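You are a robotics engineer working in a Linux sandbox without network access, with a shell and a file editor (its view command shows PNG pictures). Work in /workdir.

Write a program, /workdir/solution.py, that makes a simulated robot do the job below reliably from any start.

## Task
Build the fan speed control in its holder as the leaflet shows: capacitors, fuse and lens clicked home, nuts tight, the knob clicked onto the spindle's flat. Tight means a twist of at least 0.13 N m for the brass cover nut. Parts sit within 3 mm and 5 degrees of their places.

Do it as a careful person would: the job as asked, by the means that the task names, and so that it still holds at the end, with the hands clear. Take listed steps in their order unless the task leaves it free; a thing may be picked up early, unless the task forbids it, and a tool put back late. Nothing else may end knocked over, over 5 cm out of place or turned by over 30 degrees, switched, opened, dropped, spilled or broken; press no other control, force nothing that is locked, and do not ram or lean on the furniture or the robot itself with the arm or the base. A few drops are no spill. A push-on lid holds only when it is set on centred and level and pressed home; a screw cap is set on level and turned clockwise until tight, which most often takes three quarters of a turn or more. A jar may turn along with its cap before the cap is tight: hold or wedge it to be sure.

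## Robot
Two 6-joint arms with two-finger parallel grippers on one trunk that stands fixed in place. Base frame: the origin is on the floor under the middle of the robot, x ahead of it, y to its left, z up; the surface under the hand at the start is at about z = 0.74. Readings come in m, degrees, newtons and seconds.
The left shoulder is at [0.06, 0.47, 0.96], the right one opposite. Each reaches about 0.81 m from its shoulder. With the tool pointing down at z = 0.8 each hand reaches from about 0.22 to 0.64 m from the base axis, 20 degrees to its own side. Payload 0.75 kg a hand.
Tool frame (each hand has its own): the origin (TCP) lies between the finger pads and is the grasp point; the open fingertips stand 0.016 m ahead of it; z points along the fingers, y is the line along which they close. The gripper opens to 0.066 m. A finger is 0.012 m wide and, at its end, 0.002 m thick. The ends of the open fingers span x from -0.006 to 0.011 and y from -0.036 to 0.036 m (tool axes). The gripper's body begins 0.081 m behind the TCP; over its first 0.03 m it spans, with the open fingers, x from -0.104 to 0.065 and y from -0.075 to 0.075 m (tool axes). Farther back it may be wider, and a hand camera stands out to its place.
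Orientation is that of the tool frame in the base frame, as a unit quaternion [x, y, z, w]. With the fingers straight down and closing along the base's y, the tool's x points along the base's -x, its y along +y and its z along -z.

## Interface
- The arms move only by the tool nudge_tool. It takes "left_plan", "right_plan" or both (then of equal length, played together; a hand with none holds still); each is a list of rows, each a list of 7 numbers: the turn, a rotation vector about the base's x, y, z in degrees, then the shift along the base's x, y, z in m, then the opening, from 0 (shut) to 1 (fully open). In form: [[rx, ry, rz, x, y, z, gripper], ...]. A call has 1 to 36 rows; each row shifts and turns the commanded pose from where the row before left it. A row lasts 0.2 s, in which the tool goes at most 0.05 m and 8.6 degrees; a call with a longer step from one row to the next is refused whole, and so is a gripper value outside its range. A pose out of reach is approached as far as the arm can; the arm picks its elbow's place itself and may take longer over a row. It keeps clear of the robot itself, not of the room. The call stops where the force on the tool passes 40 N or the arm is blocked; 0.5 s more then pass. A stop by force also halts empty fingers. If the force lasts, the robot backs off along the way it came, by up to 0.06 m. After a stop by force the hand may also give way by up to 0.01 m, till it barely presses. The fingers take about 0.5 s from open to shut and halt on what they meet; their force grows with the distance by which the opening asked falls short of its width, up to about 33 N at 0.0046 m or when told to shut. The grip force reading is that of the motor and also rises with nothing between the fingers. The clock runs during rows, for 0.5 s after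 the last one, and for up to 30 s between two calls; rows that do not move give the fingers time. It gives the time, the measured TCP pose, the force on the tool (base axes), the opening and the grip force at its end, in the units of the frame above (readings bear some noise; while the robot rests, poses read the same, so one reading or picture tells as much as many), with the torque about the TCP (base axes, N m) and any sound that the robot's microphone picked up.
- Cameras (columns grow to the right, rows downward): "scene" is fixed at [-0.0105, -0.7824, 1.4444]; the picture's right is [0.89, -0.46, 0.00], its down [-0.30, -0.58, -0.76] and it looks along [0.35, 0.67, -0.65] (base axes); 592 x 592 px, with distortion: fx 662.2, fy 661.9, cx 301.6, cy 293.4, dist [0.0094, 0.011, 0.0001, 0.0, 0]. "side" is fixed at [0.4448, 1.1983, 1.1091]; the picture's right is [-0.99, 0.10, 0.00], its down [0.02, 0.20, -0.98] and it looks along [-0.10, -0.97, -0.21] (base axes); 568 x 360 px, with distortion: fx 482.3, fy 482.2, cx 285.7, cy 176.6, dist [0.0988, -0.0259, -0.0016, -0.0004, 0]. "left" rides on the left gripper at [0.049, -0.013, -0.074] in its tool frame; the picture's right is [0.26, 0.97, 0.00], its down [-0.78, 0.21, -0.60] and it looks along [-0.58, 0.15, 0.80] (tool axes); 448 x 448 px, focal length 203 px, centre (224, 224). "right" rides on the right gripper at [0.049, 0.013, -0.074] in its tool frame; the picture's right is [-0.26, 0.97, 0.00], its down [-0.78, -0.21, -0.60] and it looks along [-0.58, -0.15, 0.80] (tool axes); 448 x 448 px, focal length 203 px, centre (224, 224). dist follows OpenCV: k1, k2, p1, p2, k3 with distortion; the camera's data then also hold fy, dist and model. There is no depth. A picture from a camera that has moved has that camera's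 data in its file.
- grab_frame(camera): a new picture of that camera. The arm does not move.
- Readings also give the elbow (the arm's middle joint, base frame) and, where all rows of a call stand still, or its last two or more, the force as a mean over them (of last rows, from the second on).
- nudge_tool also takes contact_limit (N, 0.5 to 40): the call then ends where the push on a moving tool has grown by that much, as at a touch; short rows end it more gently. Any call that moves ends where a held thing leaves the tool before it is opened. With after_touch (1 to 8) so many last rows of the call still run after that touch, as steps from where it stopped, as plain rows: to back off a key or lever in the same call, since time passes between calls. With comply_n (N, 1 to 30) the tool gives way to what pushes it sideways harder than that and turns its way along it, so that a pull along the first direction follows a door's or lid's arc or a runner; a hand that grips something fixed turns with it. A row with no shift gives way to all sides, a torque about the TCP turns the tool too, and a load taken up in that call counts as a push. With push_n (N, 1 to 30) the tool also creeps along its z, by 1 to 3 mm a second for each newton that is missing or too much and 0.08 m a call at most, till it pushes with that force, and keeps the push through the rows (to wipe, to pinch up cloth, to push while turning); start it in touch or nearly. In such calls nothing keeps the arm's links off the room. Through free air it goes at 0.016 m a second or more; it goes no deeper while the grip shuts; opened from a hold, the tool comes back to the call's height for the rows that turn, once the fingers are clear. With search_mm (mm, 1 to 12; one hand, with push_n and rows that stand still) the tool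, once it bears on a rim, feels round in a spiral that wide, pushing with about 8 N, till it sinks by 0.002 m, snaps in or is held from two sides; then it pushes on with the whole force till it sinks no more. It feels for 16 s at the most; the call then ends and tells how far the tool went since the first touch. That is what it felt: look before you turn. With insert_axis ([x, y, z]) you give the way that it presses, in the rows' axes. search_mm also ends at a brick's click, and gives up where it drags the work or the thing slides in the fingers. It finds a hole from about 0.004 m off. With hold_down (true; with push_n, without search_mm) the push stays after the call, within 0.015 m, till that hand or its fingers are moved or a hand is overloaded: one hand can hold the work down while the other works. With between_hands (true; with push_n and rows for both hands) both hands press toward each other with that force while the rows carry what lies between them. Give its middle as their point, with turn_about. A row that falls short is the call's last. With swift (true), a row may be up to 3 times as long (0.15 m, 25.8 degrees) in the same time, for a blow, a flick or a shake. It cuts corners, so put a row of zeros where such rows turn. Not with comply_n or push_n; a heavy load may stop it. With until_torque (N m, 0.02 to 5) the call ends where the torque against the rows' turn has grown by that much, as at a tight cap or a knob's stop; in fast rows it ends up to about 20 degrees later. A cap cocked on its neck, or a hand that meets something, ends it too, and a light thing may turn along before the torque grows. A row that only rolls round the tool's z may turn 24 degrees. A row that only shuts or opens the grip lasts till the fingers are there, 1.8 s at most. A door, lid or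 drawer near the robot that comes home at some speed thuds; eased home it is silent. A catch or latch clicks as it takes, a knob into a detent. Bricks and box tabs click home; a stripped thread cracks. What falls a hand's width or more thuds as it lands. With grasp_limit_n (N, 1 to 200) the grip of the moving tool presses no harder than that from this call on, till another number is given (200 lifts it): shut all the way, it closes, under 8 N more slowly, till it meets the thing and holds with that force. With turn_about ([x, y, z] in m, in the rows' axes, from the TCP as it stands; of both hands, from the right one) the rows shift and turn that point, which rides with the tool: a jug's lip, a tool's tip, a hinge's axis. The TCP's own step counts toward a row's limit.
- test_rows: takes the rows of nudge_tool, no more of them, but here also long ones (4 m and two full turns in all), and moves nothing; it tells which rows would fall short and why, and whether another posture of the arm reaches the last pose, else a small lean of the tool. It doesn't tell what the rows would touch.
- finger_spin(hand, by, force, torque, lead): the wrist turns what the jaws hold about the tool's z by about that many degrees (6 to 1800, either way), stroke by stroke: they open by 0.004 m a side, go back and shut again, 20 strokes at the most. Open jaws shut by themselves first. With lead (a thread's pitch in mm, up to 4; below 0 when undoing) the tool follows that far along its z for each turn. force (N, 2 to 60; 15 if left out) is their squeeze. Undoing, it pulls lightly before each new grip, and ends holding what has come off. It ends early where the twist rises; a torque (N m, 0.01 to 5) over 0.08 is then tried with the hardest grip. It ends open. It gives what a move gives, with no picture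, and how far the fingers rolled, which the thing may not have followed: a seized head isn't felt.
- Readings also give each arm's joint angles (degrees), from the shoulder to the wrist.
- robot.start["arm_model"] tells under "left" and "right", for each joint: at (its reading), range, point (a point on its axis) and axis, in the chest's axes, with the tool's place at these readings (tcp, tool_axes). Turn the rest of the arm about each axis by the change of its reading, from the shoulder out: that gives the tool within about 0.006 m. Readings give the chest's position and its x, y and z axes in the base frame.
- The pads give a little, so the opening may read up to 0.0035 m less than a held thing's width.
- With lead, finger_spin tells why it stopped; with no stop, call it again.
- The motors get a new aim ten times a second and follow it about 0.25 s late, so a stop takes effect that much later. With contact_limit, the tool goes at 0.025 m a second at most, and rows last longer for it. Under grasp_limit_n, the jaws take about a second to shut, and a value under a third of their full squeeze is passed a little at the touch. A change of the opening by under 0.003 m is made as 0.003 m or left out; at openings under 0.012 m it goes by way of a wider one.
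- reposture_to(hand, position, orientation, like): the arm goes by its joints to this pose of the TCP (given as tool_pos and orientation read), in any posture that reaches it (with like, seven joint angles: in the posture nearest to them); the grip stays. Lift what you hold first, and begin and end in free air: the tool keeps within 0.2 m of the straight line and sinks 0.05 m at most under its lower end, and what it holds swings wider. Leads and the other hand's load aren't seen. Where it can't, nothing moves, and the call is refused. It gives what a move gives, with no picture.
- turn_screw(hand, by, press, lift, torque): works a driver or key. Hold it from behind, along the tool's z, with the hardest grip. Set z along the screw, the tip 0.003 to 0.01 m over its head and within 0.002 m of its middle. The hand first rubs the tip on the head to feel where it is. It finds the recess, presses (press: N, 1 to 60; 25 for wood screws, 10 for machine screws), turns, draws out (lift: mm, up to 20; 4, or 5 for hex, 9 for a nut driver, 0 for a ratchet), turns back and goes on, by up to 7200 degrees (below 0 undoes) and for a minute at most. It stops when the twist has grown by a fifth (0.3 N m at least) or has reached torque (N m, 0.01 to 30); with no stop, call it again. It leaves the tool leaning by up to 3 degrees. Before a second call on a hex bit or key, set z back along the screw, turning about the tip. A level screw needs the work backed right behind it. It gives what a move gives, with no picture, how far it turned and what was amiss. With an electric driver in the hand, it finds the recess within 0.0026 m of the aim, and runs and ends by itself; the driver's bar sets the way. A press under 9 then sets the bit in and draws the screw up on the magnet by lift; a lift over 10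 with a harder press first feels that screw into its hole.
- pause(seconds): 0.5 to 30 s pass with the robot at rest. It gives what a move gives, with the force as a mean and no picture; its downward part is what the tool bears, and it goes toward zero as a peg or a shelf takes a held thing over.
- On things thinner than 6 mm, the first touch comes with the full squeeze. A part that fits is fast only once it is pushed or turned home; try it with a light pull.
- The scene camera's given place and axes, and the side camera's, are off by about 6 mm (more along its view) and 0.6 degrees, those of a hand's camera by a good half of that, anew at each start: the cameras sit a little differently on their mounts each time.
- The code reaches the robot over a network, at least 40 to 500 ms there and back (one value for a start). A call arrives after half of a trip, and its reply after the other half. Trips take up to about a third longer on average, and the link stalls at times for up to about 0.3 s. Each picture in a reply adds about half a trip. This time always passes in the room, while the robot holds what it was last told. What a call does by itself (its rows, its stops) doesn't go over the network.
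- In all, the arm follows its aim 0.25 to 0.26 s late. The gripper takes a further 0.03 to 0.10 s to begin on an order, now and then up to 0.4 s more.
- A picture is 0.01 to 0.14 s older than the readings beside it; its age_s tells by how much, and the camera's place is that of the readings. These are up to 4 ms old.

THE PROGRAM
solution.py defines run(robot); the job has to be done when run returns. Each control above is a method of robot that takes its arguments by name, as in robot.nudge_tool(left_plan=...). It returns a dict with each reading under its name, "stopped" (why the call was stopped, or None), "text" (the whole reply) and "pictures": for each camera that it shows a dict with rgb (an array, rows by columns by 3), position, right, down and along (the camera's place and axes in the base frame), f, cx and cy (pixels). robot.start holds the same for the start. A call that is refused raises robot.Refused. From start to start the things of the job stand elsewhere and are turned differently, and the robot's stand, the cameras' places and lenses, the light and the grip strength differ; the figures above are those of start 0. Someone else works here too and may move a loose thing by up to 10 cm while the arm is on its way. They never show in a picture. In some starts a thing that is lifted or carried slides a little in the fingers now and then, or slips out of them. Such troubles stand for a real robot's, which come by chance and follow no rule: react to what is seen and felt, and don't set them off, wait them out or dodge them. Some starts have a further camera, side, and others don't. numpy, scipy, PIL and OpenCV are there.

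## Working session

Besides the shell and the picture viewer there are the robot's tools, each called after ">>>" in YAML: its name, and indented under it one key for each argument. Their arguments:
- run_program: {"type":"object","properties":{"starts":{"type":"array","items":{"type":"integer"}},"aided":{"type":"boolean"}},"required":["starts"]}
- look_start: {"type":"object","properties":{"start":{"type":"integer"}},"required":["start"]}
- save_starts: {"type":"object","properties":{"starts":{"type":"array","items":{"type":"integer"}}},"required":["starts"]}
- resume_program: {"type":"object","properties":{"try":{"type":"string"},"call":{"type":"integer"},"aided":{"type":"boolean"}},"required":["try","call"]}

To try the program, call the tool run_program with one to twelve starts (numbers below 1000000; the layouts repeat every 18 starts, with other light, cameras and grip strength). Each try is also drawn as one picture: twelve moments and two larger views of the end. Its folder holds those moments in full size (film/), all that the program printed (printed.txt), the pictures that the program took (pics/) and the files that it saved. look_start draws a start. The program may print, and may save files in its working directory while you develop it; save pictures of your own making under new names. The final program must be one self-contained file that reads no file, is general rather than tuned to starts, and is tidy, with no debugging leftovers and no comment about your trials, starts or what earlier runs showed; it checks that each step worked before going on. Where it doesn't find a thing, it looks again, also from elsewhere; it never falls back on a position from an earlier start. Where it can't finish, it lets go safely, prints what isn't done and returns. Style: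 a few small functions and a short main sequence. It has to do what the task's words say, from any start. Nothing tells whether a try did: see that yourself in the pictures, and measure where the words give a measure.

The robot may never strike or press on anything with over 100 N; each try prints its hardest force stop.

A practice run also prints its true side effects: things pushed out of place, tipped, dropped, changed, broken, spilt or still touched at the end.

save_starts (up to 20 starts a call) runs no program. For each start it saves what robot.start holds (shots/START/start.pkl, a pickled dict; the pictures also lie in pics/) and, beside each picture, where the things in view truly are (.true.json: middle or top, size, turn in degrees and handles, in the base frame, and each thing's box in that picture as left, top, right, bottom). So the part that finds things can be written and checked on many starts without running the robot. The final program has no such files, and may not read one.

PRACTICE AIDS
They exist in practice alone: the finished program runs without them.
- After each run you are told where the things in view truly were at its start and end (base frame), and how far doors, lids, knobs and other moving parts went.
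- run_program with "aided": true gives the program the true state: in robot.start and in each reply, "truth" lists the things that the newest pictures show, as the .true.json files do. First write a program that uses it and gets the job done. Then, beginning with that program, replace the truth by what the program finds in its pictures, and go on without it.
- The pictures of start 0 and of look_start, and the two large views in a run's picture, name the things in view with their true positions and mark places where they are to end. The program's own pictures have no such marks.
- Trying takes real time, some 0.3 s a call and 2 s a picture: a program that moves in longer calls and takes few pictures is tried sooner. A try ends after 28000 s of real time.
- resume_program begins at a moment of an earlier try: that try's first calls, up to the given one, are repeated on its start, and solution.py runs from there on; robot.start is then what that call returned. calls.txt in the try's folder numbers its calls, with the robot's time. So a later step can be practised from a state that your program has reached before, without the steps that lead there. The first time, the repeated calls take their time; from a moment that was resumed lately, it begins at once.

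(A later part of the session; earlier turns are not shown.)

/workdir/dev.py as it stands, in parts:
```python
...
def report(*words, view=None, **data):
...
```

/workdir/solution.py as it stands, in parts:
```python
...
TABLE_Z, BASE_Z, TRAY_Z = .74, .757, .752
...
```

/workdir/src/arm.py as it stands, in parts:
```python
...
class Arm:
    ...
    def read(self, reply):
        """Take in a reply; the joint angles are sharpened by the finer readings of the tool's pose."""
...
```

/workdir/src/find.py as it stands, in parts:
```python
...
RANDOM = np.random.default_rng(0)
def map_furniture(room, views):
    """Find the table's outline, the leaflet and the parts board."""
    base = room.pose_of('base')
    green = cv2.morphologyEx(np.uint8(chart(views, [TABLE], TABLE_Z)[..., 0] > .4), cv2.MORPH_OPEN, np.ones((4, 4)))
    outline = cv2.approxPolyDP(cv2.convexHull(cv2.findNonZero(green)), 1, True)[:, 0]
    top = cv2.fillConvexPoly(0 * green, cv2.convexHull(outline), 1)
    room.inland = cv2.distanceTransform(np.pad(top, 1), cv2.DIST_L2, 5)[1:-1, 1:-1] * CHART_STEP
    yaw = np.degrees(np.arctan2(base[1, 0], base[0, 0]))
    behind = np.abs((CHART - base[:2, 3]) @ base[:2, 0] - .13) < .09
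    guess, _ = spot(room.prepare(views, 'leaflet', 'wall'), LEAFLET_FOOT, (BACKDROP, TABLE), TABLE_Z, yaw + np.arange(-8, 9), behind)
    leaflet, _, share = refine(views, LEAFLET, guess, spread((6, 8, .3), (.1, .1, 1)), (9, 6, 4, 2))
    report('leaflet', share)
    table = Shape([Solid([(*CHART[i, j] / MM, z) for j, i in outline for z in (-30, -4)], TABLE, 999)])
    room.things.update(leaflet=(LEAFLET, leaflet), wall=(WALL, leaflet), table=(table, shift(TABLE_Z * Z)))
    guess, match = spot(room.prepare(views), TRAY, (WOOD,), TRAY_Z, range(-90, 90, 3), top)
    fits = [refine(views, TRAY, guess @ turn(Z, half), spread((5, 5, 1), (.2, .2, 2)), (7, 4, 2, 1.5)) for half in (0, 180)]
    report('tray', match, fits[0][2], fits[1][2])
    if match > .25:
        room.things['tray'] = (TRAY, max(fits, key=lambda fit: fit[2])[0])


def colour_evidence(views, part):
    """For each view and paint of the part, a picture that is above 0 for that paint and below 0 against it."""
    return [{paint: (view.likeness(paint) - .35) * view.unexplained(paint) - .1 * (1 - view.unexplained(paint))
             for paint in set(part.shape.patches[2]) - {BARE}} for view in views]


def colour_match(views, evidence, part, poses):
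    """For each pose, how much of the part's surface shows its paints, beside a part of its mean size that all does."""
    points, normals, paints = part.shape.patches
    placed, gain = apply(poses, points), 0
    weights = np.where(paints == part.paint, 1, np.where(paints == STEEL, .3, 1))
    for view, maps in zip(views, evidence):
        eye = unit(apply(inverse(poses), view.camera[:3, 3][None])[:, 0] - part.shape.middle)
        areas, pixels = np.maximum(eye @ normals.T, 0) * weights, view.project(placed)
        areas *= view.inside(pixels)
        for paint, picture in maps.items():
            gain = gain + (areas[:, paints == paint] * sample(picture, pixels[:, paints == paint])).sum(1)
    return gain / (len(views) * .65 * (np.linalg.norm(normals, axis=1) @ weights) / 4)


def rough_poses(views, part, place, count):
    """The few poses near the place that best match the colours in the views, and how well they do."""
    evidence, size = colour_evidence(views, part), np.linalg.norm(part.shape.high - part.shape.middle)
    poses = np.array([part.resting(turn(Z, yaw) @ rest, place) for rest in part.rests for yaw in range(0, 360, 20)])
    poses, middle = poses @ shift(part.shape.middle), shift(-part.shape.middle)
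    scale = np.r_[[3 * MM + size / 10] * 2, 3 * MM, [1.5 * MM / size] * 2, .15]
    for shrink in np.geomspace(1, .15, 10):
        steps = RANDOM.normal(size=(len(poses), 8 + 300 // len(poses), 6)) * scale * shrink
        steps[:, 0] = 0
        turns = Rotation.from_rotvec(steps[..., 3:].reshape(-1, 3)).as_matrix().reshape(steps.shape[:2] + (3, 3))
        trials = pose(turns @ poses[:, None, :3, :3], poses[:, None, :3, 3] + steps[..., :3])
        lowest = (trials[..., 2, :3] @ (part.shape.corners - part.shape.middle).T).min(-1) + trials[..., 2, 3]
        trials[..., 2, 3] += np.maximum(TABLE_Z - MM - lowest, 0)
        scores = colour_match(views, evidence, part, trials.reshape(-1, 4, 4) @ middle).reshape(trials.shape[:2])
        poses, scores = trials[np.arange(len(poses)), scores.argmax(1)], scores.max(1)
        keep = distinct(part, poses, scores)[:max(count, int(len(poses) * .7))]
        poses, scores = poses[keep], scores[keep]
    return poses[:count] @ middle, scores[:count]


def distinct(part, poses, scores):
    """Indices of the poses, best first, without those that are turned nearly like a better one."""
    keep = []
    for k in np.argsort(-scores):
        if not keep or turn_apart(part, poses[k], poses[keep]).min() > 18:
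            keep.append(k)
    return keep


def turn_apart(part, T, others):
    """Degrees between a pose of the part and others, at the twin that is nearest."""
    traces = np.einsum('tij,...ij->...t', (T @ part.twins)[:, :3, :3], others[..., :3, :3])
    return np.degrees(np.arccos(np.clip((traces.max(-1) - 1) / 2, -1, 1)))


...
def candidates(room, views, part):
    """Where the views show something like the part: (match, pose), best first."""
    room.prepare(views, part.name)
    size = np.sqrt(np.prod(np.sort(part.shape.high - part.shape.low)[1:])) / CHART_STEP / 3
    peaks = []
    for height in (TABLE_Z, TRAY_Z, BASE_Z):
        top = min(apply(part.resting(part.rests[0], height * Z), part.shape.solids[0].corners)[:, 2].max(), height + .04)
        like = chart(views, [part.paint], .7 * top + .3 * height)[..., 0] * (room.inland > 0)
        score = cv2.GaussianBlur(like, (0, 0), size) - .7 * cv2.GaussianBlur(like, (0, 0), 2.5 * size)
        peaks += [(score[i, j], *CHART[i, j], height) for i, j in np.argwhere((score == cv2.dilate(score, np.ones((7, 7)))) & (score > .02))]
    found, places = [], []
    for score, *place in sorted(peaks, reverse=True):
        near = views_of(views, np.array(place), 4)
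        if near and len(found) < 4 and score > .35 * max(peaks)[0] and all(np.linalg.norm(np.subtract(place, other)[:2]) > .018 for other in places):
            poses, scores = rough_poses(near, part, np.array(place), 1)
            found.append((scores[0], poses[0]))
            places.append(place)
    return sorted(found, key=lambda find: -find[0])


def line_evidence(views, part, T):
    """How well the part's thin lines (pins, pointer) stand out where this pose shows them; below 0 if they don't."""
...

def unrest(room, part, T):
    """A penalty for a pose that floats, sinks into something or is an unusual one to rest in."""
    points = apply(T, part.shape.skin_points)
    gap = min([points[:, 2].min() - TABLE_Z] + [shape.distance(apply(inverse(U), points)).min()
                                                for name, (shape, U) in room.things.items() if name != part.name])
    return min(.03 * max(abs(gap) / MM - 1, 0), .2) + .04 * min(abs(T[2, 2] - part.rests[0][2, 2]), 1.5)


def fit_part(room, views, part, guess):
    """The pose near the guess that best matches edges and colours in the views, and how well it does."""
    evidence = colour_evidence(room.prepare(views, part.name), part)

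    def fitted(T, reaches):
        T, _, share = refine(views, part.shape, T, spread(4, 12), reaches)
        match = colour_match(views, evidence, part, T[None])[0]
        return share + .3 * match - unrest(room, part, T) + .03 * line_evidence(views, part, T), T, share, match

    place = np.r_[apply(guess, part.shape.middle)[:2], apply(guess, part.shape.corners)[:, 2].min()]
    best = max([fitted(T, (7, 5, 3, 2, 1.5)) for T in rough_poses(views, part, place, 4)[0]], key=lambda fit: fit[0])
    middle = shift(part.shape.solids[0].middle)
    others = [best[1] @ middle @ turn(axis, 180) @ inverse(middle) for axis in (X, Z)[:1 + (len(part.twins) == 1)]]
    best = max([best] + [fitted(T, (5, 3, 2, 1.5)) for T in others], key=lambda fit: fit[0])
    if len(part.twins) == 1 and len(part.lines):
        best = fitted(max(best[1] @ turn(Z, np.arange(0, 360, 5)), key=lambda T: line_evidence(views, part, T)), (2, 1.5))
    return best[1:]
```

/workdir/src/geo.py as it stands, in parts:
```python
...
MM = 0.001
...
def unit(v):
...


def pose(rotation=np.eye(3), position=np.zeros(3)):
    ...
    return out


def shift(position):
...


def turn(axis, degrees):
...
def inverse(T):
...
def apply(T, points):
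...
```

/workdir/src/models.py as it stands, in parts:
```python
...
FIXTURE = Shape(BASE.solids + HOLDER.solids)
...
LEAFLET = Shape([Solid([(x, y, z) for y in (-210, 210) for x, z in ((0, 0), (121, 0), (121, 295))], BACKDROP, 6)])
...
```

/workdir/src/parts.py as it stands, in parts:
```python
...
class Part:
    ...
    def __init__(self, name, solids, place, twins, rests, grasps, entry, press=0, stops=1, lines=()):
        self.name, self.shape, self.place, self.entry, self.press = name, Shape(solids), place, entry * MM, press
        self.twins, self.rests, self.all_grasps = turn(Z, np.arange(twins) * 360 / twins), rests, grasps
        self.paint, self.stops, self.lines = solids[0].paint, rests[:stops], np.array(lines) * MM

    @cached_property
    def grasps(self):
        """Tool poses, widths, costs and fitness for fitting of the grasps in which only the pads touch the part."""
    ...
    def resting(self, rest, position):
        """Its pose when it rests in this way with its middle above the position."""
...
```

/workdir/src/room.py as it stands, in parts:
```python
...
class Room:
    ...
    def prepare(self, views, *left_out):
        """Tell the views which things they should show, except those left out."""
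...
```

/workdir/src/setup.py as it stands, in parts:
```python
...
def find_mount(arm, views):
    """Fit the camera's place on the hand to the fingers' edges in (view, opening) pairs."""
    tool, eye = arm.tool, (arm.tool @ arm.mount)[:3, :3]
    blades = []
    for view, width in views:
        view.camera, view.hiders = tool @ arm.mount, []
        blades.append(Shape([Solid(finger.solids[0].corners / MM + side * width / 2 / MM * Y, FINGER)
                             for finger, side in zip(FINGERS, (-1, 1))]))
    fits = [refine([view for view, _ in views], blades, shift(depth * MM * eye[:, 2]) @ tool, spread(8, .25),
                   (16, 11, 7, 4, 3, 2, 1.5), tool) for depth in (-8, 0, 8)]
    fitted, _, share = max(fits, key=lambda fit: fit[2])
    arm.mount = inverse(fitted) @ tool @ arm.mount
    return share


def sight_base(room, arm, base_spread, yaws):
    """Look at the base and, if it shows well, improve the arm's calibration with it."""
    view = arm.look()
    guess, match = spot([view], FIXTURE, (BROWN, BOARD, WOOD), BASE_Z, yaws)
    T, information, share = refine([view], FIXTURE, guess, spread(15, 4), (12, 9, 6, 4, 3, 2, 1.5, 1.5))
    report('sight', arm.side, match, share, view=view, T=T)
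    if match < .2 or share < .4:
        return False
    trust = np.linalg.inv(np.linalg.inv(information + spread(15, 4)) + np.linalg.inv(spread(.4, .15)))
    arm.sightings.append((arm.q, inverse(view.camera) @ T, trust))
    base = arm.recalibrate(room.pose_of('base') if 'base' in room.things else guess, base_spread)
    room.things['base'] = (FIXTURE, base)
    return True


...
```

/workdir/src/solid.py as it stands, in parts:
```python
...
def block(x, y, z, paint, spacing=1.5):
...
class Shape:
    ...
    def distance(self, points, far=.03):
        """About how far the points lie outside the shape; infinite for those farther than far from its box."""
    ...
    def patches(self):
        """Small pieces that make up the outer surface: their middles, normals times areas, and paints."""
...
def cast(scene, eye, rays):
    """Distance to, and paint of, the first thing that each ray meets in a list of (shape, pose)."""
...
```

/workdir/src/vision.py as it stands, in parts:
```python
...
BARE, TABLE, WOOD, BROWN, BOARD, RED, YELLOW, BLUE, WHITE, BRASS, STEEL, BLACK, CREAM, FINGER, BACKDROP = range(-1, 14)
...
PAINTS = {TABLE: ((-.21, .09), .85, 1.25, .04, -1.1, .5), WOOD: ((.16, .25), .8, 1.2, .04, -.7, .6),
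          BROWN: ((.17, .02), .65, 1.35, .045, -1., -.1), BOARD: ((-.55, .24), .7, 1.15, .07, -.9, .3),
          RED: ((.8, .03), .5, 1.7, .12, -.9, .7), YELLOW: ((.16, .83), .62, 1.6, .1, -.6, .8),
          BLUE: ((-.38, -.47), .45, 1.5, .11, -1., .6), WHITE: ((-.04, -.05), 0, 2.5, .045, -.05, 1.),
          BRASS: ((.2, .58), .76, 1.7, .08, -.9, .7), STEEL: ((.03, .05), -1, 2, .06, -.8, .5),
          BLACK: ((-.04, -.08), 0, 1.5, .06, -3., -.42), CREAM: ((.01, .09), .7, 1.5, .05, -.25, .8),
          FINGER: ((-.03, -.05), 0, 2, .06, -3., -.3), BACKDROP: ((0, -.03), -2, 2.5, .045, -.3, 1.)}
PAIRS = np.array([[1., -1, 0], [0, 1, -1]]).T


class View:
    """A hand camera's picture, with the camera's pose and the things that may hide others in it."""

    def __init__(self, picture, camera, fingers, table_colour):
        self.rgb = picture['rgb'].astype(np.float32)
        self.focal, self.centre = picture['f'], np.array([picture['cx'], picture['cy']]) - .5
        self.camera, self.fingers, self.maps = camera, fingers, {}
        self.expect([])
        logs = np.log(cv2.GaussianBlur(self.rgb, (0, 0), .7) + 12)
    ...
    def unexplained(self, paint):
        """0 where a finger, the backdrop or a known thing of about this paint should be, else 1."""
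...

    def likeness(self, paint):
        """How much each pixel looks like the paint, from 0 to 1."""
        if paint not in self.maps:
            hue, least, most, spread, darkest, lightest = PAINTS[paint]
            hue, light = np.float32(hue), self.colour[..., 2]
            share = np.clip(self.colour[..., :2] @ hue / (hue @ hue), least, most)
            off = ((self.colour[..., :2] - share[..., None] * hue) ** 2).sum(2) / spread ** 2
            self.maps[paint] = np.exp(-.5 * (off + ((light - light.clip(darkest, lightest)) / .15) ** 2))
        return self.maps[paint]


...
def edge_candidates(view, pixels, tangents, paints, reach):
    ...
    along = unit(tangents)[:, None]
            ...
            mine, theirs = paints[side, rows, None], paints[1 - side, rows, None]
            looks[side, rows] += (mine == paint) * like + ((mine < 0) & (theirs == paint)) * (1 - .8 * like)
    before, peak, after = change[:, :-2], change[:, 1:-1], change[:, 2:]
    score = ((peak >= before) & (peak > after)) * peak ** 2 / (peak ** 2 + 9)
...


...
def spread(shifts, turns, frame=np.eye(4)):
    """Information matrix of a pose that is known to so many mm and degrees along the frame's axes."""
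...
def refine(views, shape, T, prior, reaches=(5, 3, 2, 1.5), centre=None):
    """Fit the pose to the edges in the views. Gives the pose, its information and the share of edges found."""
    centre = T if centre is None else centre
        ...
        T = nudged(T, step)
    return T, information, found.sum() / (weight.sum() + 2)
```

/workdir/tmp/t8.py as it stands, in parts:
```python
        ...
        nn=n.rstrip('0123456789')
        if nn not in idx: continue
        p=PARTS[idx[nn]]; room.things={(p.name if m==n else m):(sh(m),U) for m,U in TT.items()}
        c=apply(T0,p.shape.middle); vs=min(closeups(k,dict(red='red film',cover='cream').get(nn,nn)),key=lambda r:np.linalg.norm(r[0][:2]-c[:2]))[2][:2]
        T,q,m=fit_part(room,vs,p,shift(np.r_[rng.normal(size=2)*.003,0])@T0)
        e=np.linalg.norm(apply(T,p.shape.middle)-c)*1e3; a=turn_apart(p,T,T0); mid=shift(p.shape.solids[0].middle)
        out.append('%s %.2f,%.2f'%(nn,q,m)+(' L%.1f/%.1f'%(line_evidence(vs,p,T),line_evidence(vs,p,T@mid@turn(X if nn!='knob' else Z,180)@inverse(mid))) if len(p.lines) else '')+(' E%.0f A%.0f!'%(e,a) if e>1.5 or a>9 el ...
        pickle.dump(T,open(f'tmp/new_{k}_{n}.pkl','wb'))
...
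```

View /workdir/tmp/a.png

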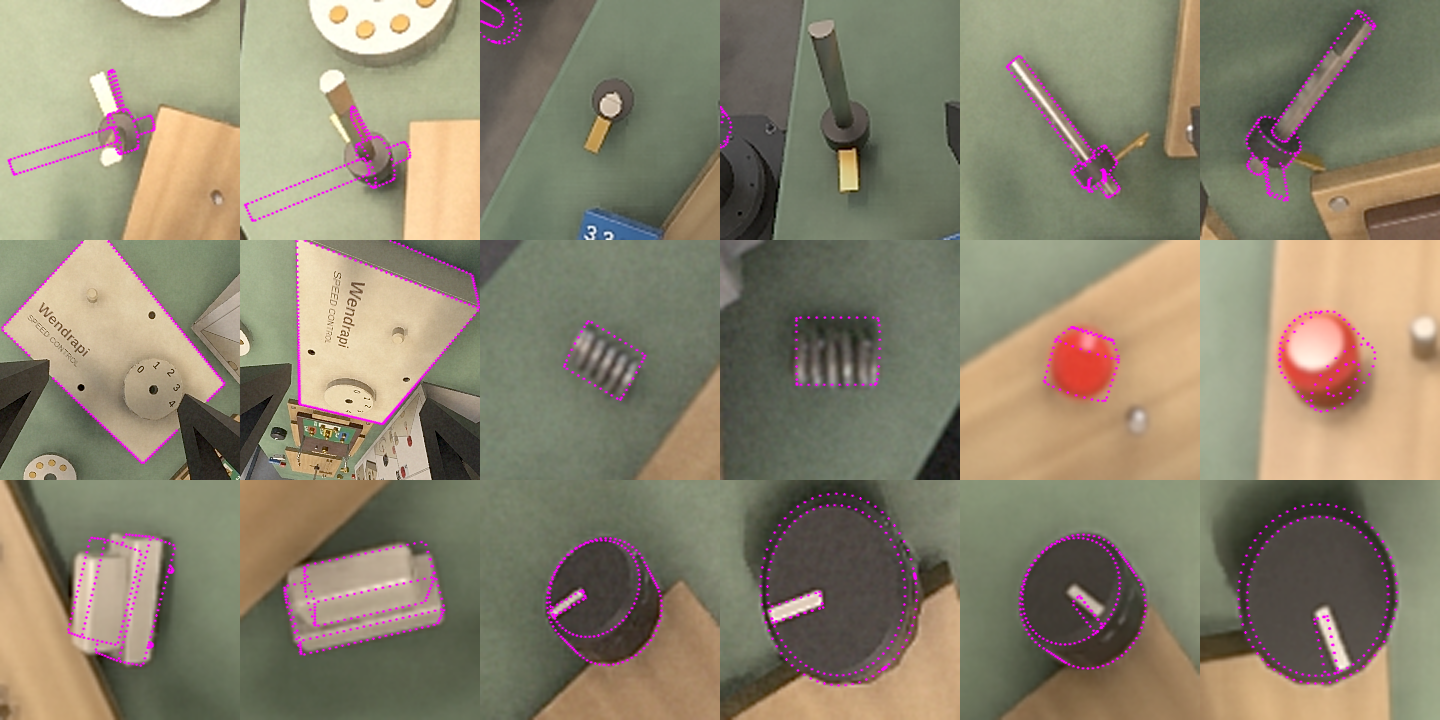

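```bash
cd /workdir && python - <<'E'
s=open('src/vision.py').read()
s=s.replace('''    def likeness(self, paint):''','''    def strangeness(self):
        """How unlike each pixel is to what should be there, from 0 to 1."""
        spread_out = lambda mask: cv2.resize(cv2.dilate(np.float32(mask), np.ones((3, 3))), self.rgb.shape[:2])
        return 1 - np.max([spread_out(self.expected == paint) * (np.sqrt(self.likeness(paint)) if paint in PAINTS else 1)
                           for paint in np.unique(self.expected)], 0)

    def likeness(self, paint):''')
s=s.replace('''Gives the pose, its information and the share of edges found."""''','''Gives the pose, its information and the edge lengths found and sought."""''')
s=s.replace("    return T, information, found.sum() / (weight.sum() + 2)","    return Fit(T, information, found.sum() / (weight.sum() + 2), weight.sum())")
s=s.replace("Gives the pose, its information and the edge lengths found and sought.","Gives the pose, its information, the share of edges found and their length.")
s=s.replace("class View:","Fit = namedtuple('Fit', 'pose information share length')\n\n\nclass View:").replace("[0, 1, -1]]).T\n\n\nFit","[0, 1, -1]]).T\nFit")
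open('src/vision.py','w').write(s)
s=open('src/setup.py').read()
s=s.replace("    fitted, _, share = max(fits, key=lambda fit: fit[2])\n    arm.mount = inverse(fitted) @ tool @ arm.mount\n    return share","    best = max(fits, key=lambda fit: fit.share)\n    arm.mount = inverse(best.pose) @ tool @ arm.mount\n    return best.share")
s=s.replace("T, information, share = refine([view], FIXTURE","T, information, share, _ = refine([view], FIXTURE")
open('src/setup.py','w').write(s)
s=open('src/find.py').read()
s=s.replace("""    leaflet, _, share = refine(views, LEAFLET, guess, spread((6, 8, .3), (.1, .1, 1)), (9, 6, 4, 2))
    report('leaflet', share)
""","""    leaflet = refine(views, LEAFLET, guess, spread((6, 8, .3), (.1, .1, 1)), (9, 6, 4, 2)).pose
""").replace("max(fits, key=lambda fit: fit[2])[0]","max(fits, key=lambda fit: fit.share).pose").replace("    report('tray', match, fits[0][2], fits[1][2])\n","")
a=s.index("def colour_evidence"); b=s.index("def colour_match")
s=s[:a]+'''def colour_evidence(views, part):
    """For each view and paint of the part, a picture that is above 0 for that paint and below 0 against it."""
    evidence = []
    for view in views:
        strange, maps = view.strangeness(), {}
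        for paint in set(part.shape.patches[2]) - {BARE}:
            like = np.maximum(view.likeness(paint), .5 * strange) - .35
            maps[paint] = np.where(view.unexplained(paint) > 0, like, np.minimum(like, .5 * strange) - .1).astype(np.float32)
        evidence.append(maps)
    return evidence


'''+s[b:]
s=s.replace("weights = np.where(paints == part.paint, 1, np.where(paints == STEEL, .3, 1))","weights = np.where((paints == STEEL) & (part.paint != STEEL), .4, 1)")
a=s.index("def rough_poses"); b=s.index("def distinct")
s=s[:a]+'''def rough_poses(views, evidence, part, poses, count, level):
    """Move the poses about, level or freely, till they match the colours; gives the best few and their matches."""
    poses, middle = poses @ shift(part.shape.middle), shift(-part.shape.middle)
    size = np.linalg.norm(part.shape.high - part.shape.middle)
    scale = np.r_[[3 * MM + size / 10] * 2, np.array([3 * MM, .15, .15]) * (not level), .15]
    for shrink in np.geomspace(1, .15, 10):
        steps = RANDOM.normal(size=(len(poses), 8 + 200 // len(poses), 6)) * scale * shrink
        steps[:, 0] = 0
        turns = Rotation.from_rotvec(steps[..., 3:].reshape(-1, 3)).as_matrix().reshape(steps.shape[:2] + (3, 3))
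        trials = pose(turns @ poses[:, None, :3, :3], poses[:, None, :3, 3] + steps[..., :3])
        lowest = (trials[..., 2, :3] @ (part.shape.corners - part.shape.middle).T).min(-1) + trials[..., 2, 3]
        trials[..., 2, 3] += np.maximum(TABLE_Z - MM - lowest, 0)
        scores = colour_match(views, evidence, part, trials.reshape(-1, 4, 4) @ middle).reshape(trials.shape[:2])
        poses, scores = trials[np.arange(len(poses)), scores.argmax(1)], scores.max(1)
        keep = distinct(part, poses, scores)[:max(count, int(len(poses) * .7))]
        poses, scores = poses[keep], scores[keep]
    return poses[:count] @ middle, scores[:count]


def resting_poses(room, part, rest, place):
    """The part at rest, turned all ways, with its first solid above the place and on whatever is there."""
    below = [thing for name, thing in room.things.items() if name in ('tray', 'base', 'contact disc', 'cover') and name != part.name]
    eye = np.r_[place[:2], 1]
    depths = cast(below, eye, unit(np.array([(x, y, -.25) for x, y in product((-4 * MM, 0, 4 * MM), repeat=2)])))[0]
    T = part.resting(rest, np.r_[0, 0, max(1 - np.median(depths), TABLE_Z)])
    return shift(eye - Z) @ turn(Z, np.arange(0, 360, 20)) @ shift(-apply(T, part.shape.middles[0]) * [1, 1, 0]) @ T


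'''+s[b:]
a=s.index("            poses, scores = rough_poses(near"); b=s.index("            found.append")
s=s[:a]+'''            starts = np.concatenate([resting_poses(room, part, rest, place) for rest in part.rests[:2]])
            poses, scores = rough_poses(near, colour_evidence(near, part), part, starts, 1, True)
'''+s[b:]
a=s.index("def unrest")
s=s[:a]+'''def unrest(room, part, T):
    """A penalty for a pose that floats, sinks into something, leans on nothing or is an unusual one to rest in."""
    points = apply(T, part.shape.skin_points)
    gaps = [points[:, 2].min() - TABLE_Z] + [shape.distance(apply(inverse(U), points)).min()
                                             for name, (shape, U) in room.things.items() if name not in (part.name, 'table')]
    first, second = np.sort(gaps)[:2] / MM
    lean = min(np.linalg.norm((part.twins[:, :3, :3] @ T[2, :3]) - rest[2, :3], axis=1).min() for rest in part.rests)
    unusual = min(abs(T[2, 2] - part.rests[0][2, 2]), 1.5)
    return min(.03 * max(abs(first) - 1, 0), .2) + min(lean, .1) * (.3 + (second > 3)) + .05 * unusual


def fit_part(room, views, part, guess):
    """The pose near the guess that best matches edges and colours in the views, and how well it does."""
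    evidence, place = colour_evidence(room.prepare(views, part.name), part), apply(guess, part.shape.middles[0])
    level, free, reaches = spread((4, 4, .5), (.5, .5, 12)), spread(4, 12), (7, 5, 3, 2, 1.5)
    fits, middle = [], shift(part.shape.middles[0])
    for rest in part.rests:
        poses = rough_poses(views, evidence, part, resting_poses(room, part, rest, place), 1 + (len(part.rests) < 5), True)[0]
        fits += [refine(views, part.shape, T, level, reaches) for T in poses]
    leans = pose(Rotation.from_rotvec(RANDOM.normal(size=(54, 3)) * [.5, .5, 0]).as_matrix(), place + 3 * MM * Z) @ shift(-place)
    starts = leans @ np.tile(resting_poses(room, part, part.rests[0], place), (3, 1, 1))
    fits += [refine(views, part.shape, T, free, reaches) for T in rough_poses(views, evidence, part, starts, 4, False)[0]]
    length = np.median([fit.length for fit in fits]) + 2
    match = lambda fit: colour_match(views, evidence, part, fit.pose[None])[0]
    merit = lambda fit: ((fit.share - .3) * fit.length / length + .3 * match(fit) - unrest(room, part, fit.pose)
                         + .03 * line_evidence(views, part, fit.pose))
    best = max(fits, key=merit)
    if len(part.twins) > 1:
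        others = [best.pose @ middle @ turn(axis, 180) @ inverse(middle) for axis in (X, Y)]
    elif len(part.lines):
        others = sorted(best.pose @ turn(Z, np.arange(0, 360, 5)), key=lambda T: -line_evidence(views, part, T))[:1]
    else:
        others = best.pose @ middle @ turn(Z, np.arange(30, 360, 30) if part.paint == BLACK else [180]) @ inverse(middle)
    prior = free if unrest(room, part, best.pose) > .02 else level
    best = max([best] + [refine(views, part.shape, T, prior, reaches[1:]) for T in others], key=merit)
    return best.pose, best.share, match(best)
'''
open('src/find.py','w').write(s)
s=open('tmp/t8.py').read()
s=s.replace("[2][:2]","[2][:3]").replace("        c=apply(T0","        bx=TT['base'][0,3]*1e3; room.things['table']=(Shape([block((bx-170,bx+220),(-900,600),(-30,-4),TABLE,999)]),shift(TABLE_Z*Z))\n        c=apply(T0")
s=s.replace("(' L%.1f/%.1f'%(line_evidence(vs,p,T),line_evidence(vs,p,T@mid@turn(X if nn!='knob' else Z,180)@inverse(mid))) if len(p.lines) else '')+","")
s=s.replace("if e>1.5 or a>9","if e>2 or (a>9 and nn!='knob')")
open('tmp/t8.py','w').write(s)
E
./py tmp/t8.py 0 1 2 4 6 > tmp/o1 2>&1 & ./py tmp/t8.py 8 9 11 13 16 > tmp/o2 2>&1; wait; cat tmp/o1 tmp/o2
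```

```text
0 blue 0.58,0.88; yellow 0.65,0.95; red 0.65,0.86; fuse 0.72,0.78; disc 0.81,1.03; spindle 0.59,0.29 E3 A0!; spring 0.53,0.40; cover 0.67,0.86; nut 0.62,0.71; nut 0.50,0.64; lens 0.61,0.65; knob 0.50,0.70 19
1 blue 0.56,0.85; yellow 0.68,0.76; red 0.65,0.88; fuse 0.66,0.67; disc 0.81,1.07; spindle 0.64,0.41; cover 0.75,0.78; nut 0.64,0.79; nut 0.66,0.67; lens 0.67,0.68; knob 0.64,0.61 16
2 blue 0.54,0.86; yellow 0.62,0.50; red 0.62,0.78; fuse 0.61,0.63; disc 0.82,0.77; spindle 0.56,0.38 E4 A14!; spring 0.50,0.37 E1 A9!; cover 0.63,0.31; nut 0.53,0.67; nut 0.55,0.48; lens 0.69,0.59; knob 0.54,0.57 18
4 blue 0.71,0.94; yellow 0.71,1.05; red 0.62,0.96; fuse 0.67,0.93; disc 0.82,1.02; spindle 0.64,0.48; spring 0.57,0.56; cover 0.78,0.68; nut 0.60,0.74; nut 0.58,0.69; lens 0.69,0.68; knob 0.70,0.59 18
6 blue 0.67,0.93; yellow 0.75,0.96; red 0.67,0.92; fuse 0.71,0.77; disc 0.83,1.08; spindle 0.72,0.48; spring 0.50,0.52 E1 A14!; cover 0.75,0.69; nut 0.63,0.71; nut 0.76,0.86; lens 0.69,0.70; knob 0.62,0.56 17
8 blue 0.65,0.88; yellow 0.68,1.04; red 0.58,0.83; fuse 0.60,0.70; disc 0.70,0.78 E0 A40!; spindle 0.56,0.54; spring 0.45,0.43 E3 A103!; cover 0.78,0.64; nut 0.57,0.63; nut 0.55,0.69; lens 0.57,0.71; knob 0.52,0.59 19
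9 blue 0.70,0.98; yellow 0.72,0.90; red 0.67,0.86; fuse 0.72,0.70; disc 0.81,1.00; spindle 0.65,0.44; spring 0.52,0.53; cover 0.75,0.75; nut 0.64,0.78; nut 0.68,0.76; lens 0.70,0.75; knob 0.58,0.52 18
11 blue 0.64,0.90; yellow 0.66,0.74; red 0.64,0.67; fuse 0.69,0.74; disc 0.81,1.03; spindle 0.64,0.47; spring 0.64,0.39 E2 A16!; cover 0.70,0.87; nut 0.64,0.74; nut 0.64,0.60; lens 0.66,0.56; knob 0.37,0.68 18
13 blue 0.50,0.69; yellow 0.54,0.88; red 0.52,0.92; fuse 0.59,0.72; disc 0.75,0.93; spindle 0.59,0.54; spring 0.41,0.56; cover 0.69,0.83; nut 0.49,0.58; nut 0.45,0.71; lens 0.49,0.47; knob 0.46,0.71 18
16 blue 0.68,0.87; yellow 0.69,0.87; red 0.64,0.96; fuse 0.64,0.66; disc 0.78,0.94; spindle 0.54,0.50 E11 A180!; spring 0.51,0.47; cover 0.73,0.67; nut 0.59,0.76; nut 0.63,0.66; lens 0.52,0.66; knob 0.59,0.59 18
```

```bash
cd /workdir && python - <<'E'
s=open('src/vision.py').read()
s=s.replace("""            looks[side, rows] += (mine == paint) * like + ((mine < 0) & (theirs == paint)) * (1 - .8 * like)
""","""            backing = (mine <= WOOD) & (theirs == paint) & (mine != paint)
            looks[side, rows] = np.maximum(looks[side, rows], (mine == paint) * like + backing * (1 - .8 * like) * np.where(mine < 0, 1, .7))
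""")
open('src/vision.py','w').write(s)
s=open('src/find.py').read()
s=s.replace("""        others = best.pose @ middle @ turn(Z, np.arange(30, 360, 30) if part.paint == BLACK else [180]) @ inverse(middle)
""","""        others = best.pose @ middle @ turn(Z, np.arange(20, 360, 20)) @ inverse(middle)
        others = others[np.argsort(-colour_match(views, evidence, part, others))[:6]]
""")
open('src/find.py','w').write(s)
E
./py tmp/t8.py 0 2 > tmp/o1 2>&1 & ./py tmp/t8.py 8 16 11 > tmp/o2 2>&1; wait; cat tmp/o1 tmp/o2;./py tmp/t9.py 2:spindle 0:spindle 16:spindle 8:disc 11:fuse 11:knob
```

```text
0 blue 0.61,0.89; yellow 0.69,0.95; red 0.70,0.86; fuse 0.74,0.78; disc 0.81,1.03; spindle 0.62,0.29 E2 A1!; spring 0.55,0.40; cover 0.68,0.86; nut 0.66,0.71; nut 0.54,0.65; lens 0.65,0.65; knob 0.51,0.70 19
2 blue 0.57,0.87; yellow 0.71,0.50; red 0.69,0.78; fuse 0.63,0.63; disc 0.82,0.77; spindle 0.59,0.38 E4 A14!; spring 0.54,0.35 E1 A9!; cover 0.65,0.31; nut 0.56,0.67; nut 0.59,0.48; lens 0.77,0.59; knob 0.56,0.57 18
8 blue 0.73,0.88; yellow 0.76,1.04; red 0.64,0.83; fuse 0.63,0.70; disc 0.77,0.70; spindle 0.60,0.54; spring 0.47,0.42 E3 A102!; cover 0.79,0.64; nut 0.58,0.63; nut 0.59,0.69; lens 0.58,0.72; knob 0.54,0.59 18
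16 blue 0.77,0.87; yellow 0.76,0.87; red 0.71,0.96; fuse 0.67,0.66; disc 0.78,0.94; spindle 0.58,0.39 E2 A179!; spring 0.51,0.47; cover 0.74,0.67; nut 0.63,0.76; nut 0.68,0.68; lens 0.59,0.67; knob 0.60,0.58 18
11 blue 0.68,0.90; yellow 0.71,0.74; red 0.71,0.67; fuse 0.70,0.74; disc 0.81,1.03; spindle 0.66,0.47; spring 0.63,0.39 E2 A15!; cover 0.71,0.87; nut 0.66,0.74; nut 0.67,0.60; lens 0.74,0.56; knob 0.39,0.69 18
```

View /workdir/tmp/a.png

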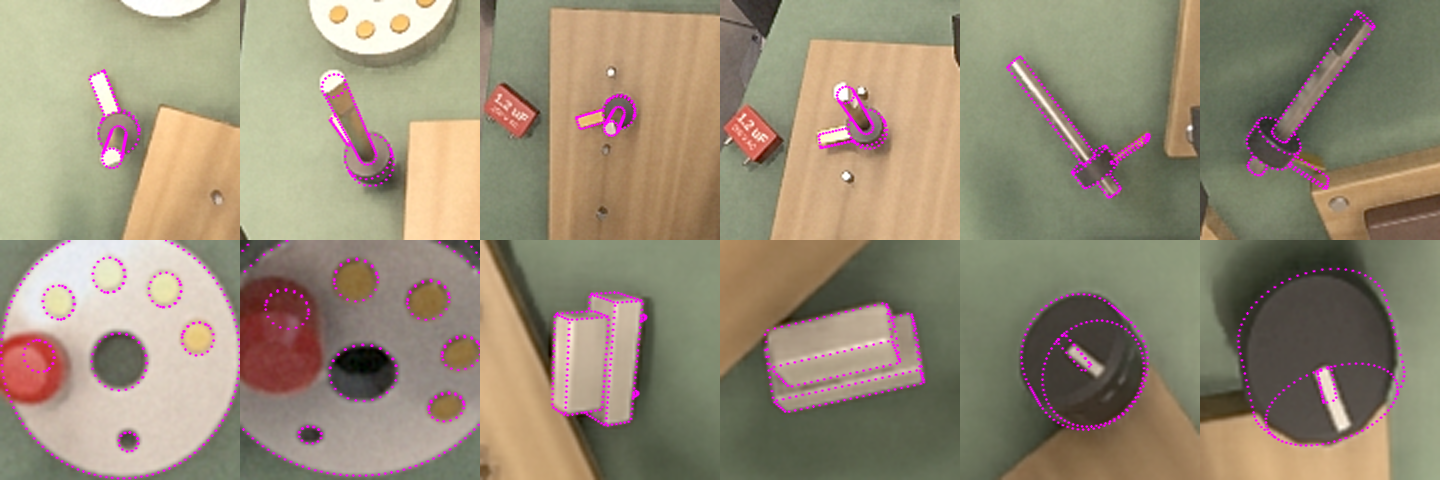

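```bash
cd /workdir && python - <<'E'
s=open('src/find.py').read()
s=s.replace("""        if not keep or turn_apart(part, poses[k], poses[keep]).min() > 18:
""","""        if not keep or turn_apart(part.look_alikes, poses[k], poses[keep]).min() > 18:
""")
s=s.replace('''def turn_apart(part, T, others):
    """Degrees between a pose of the part and others, at the twin that is nearest."""
    traces = np.einsum('tij,...ij->...t', (T @ part.twins)[:, :3, :3], others[..., :3, :3])''','''def turn_apart(twins, T, others):
    """Degrees between a pose and others, at the twin that is nearest."""
    traces = np.einsum('tij,...ij->...t', (T @ twins)[:, :3, :3], others[..., :3, :3])''')
s=s.replace("""starts, 4, False)[0]]
""","""starts, 5, False)[0]]
    if part.pointed:
        pointed = [max(fit.pose @ turn(Z, np.arange(0, 360, 8)), key=lambda T: line_evidence(views, part, T)) for fit in fits]
        fits = [refine(views, part.shape, T, free if k else level, reaches[1:]) for k, T in enumerate(pointed)]
""")
s=s.replace("""    elif len(part.lines):
        others = sorted(best.pose @ turn(Z, np.arange(0, 360, 5)), key=lambda T: -line_evidence(views, part, T))[:1]
""","""    elif part.pointed:
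        others = []
""")
open('src/find.py','w').write(s)
s=open('src/parts.py').read()
s=s.replace("np.array(lines) * MM\n","np.array(lines) * MM\n        self.pointed = len(lines) == 1\n        self.look_alikes = turn(Z, np.arange(0, 360, 15)) if self.pointed else self.twins\n")
open('src/parts.py','w').write(s)
for f in ('tmp/t8.py','tmp/t4.py'):
    s=open(f).read().replace("turn_apart(p,","turn_apart(p.twins,"); 
    if 't8' in f: s=s.replace("if nn not in idx: continue","if nn not in idx or nn not in __import__('os').environ.get('ONLY',nn): continue")
    open(f,'w').write(s)
E
export ONLY=knob; ./py tmp/t8.py 0 2 4 6 1 > tmp/o1 2>&1 & ./py tmp/t8.py 8 16 11 9 13 > tmp/o2 2>&1; wait; cat tmp/o1 tmp/o2 | tr '\n' ';' ;./py tmp/t9.py 11:knob 0:knob 16:knob
```

```text
0 knob 0.56,0.70 2;2 knob 0.57,0.56 2;4 knob 0.70,0.59 2;6 knob 0.63,0.56 2;1 knob 0.66,0.61 2;8 knob 0.55,0.59 1;16 knob 0.60,0.59 2;11 knob 0.57,0.65 2;9 knob 0.60,0.52 2;13 knob 0.51,0.71 2;
```

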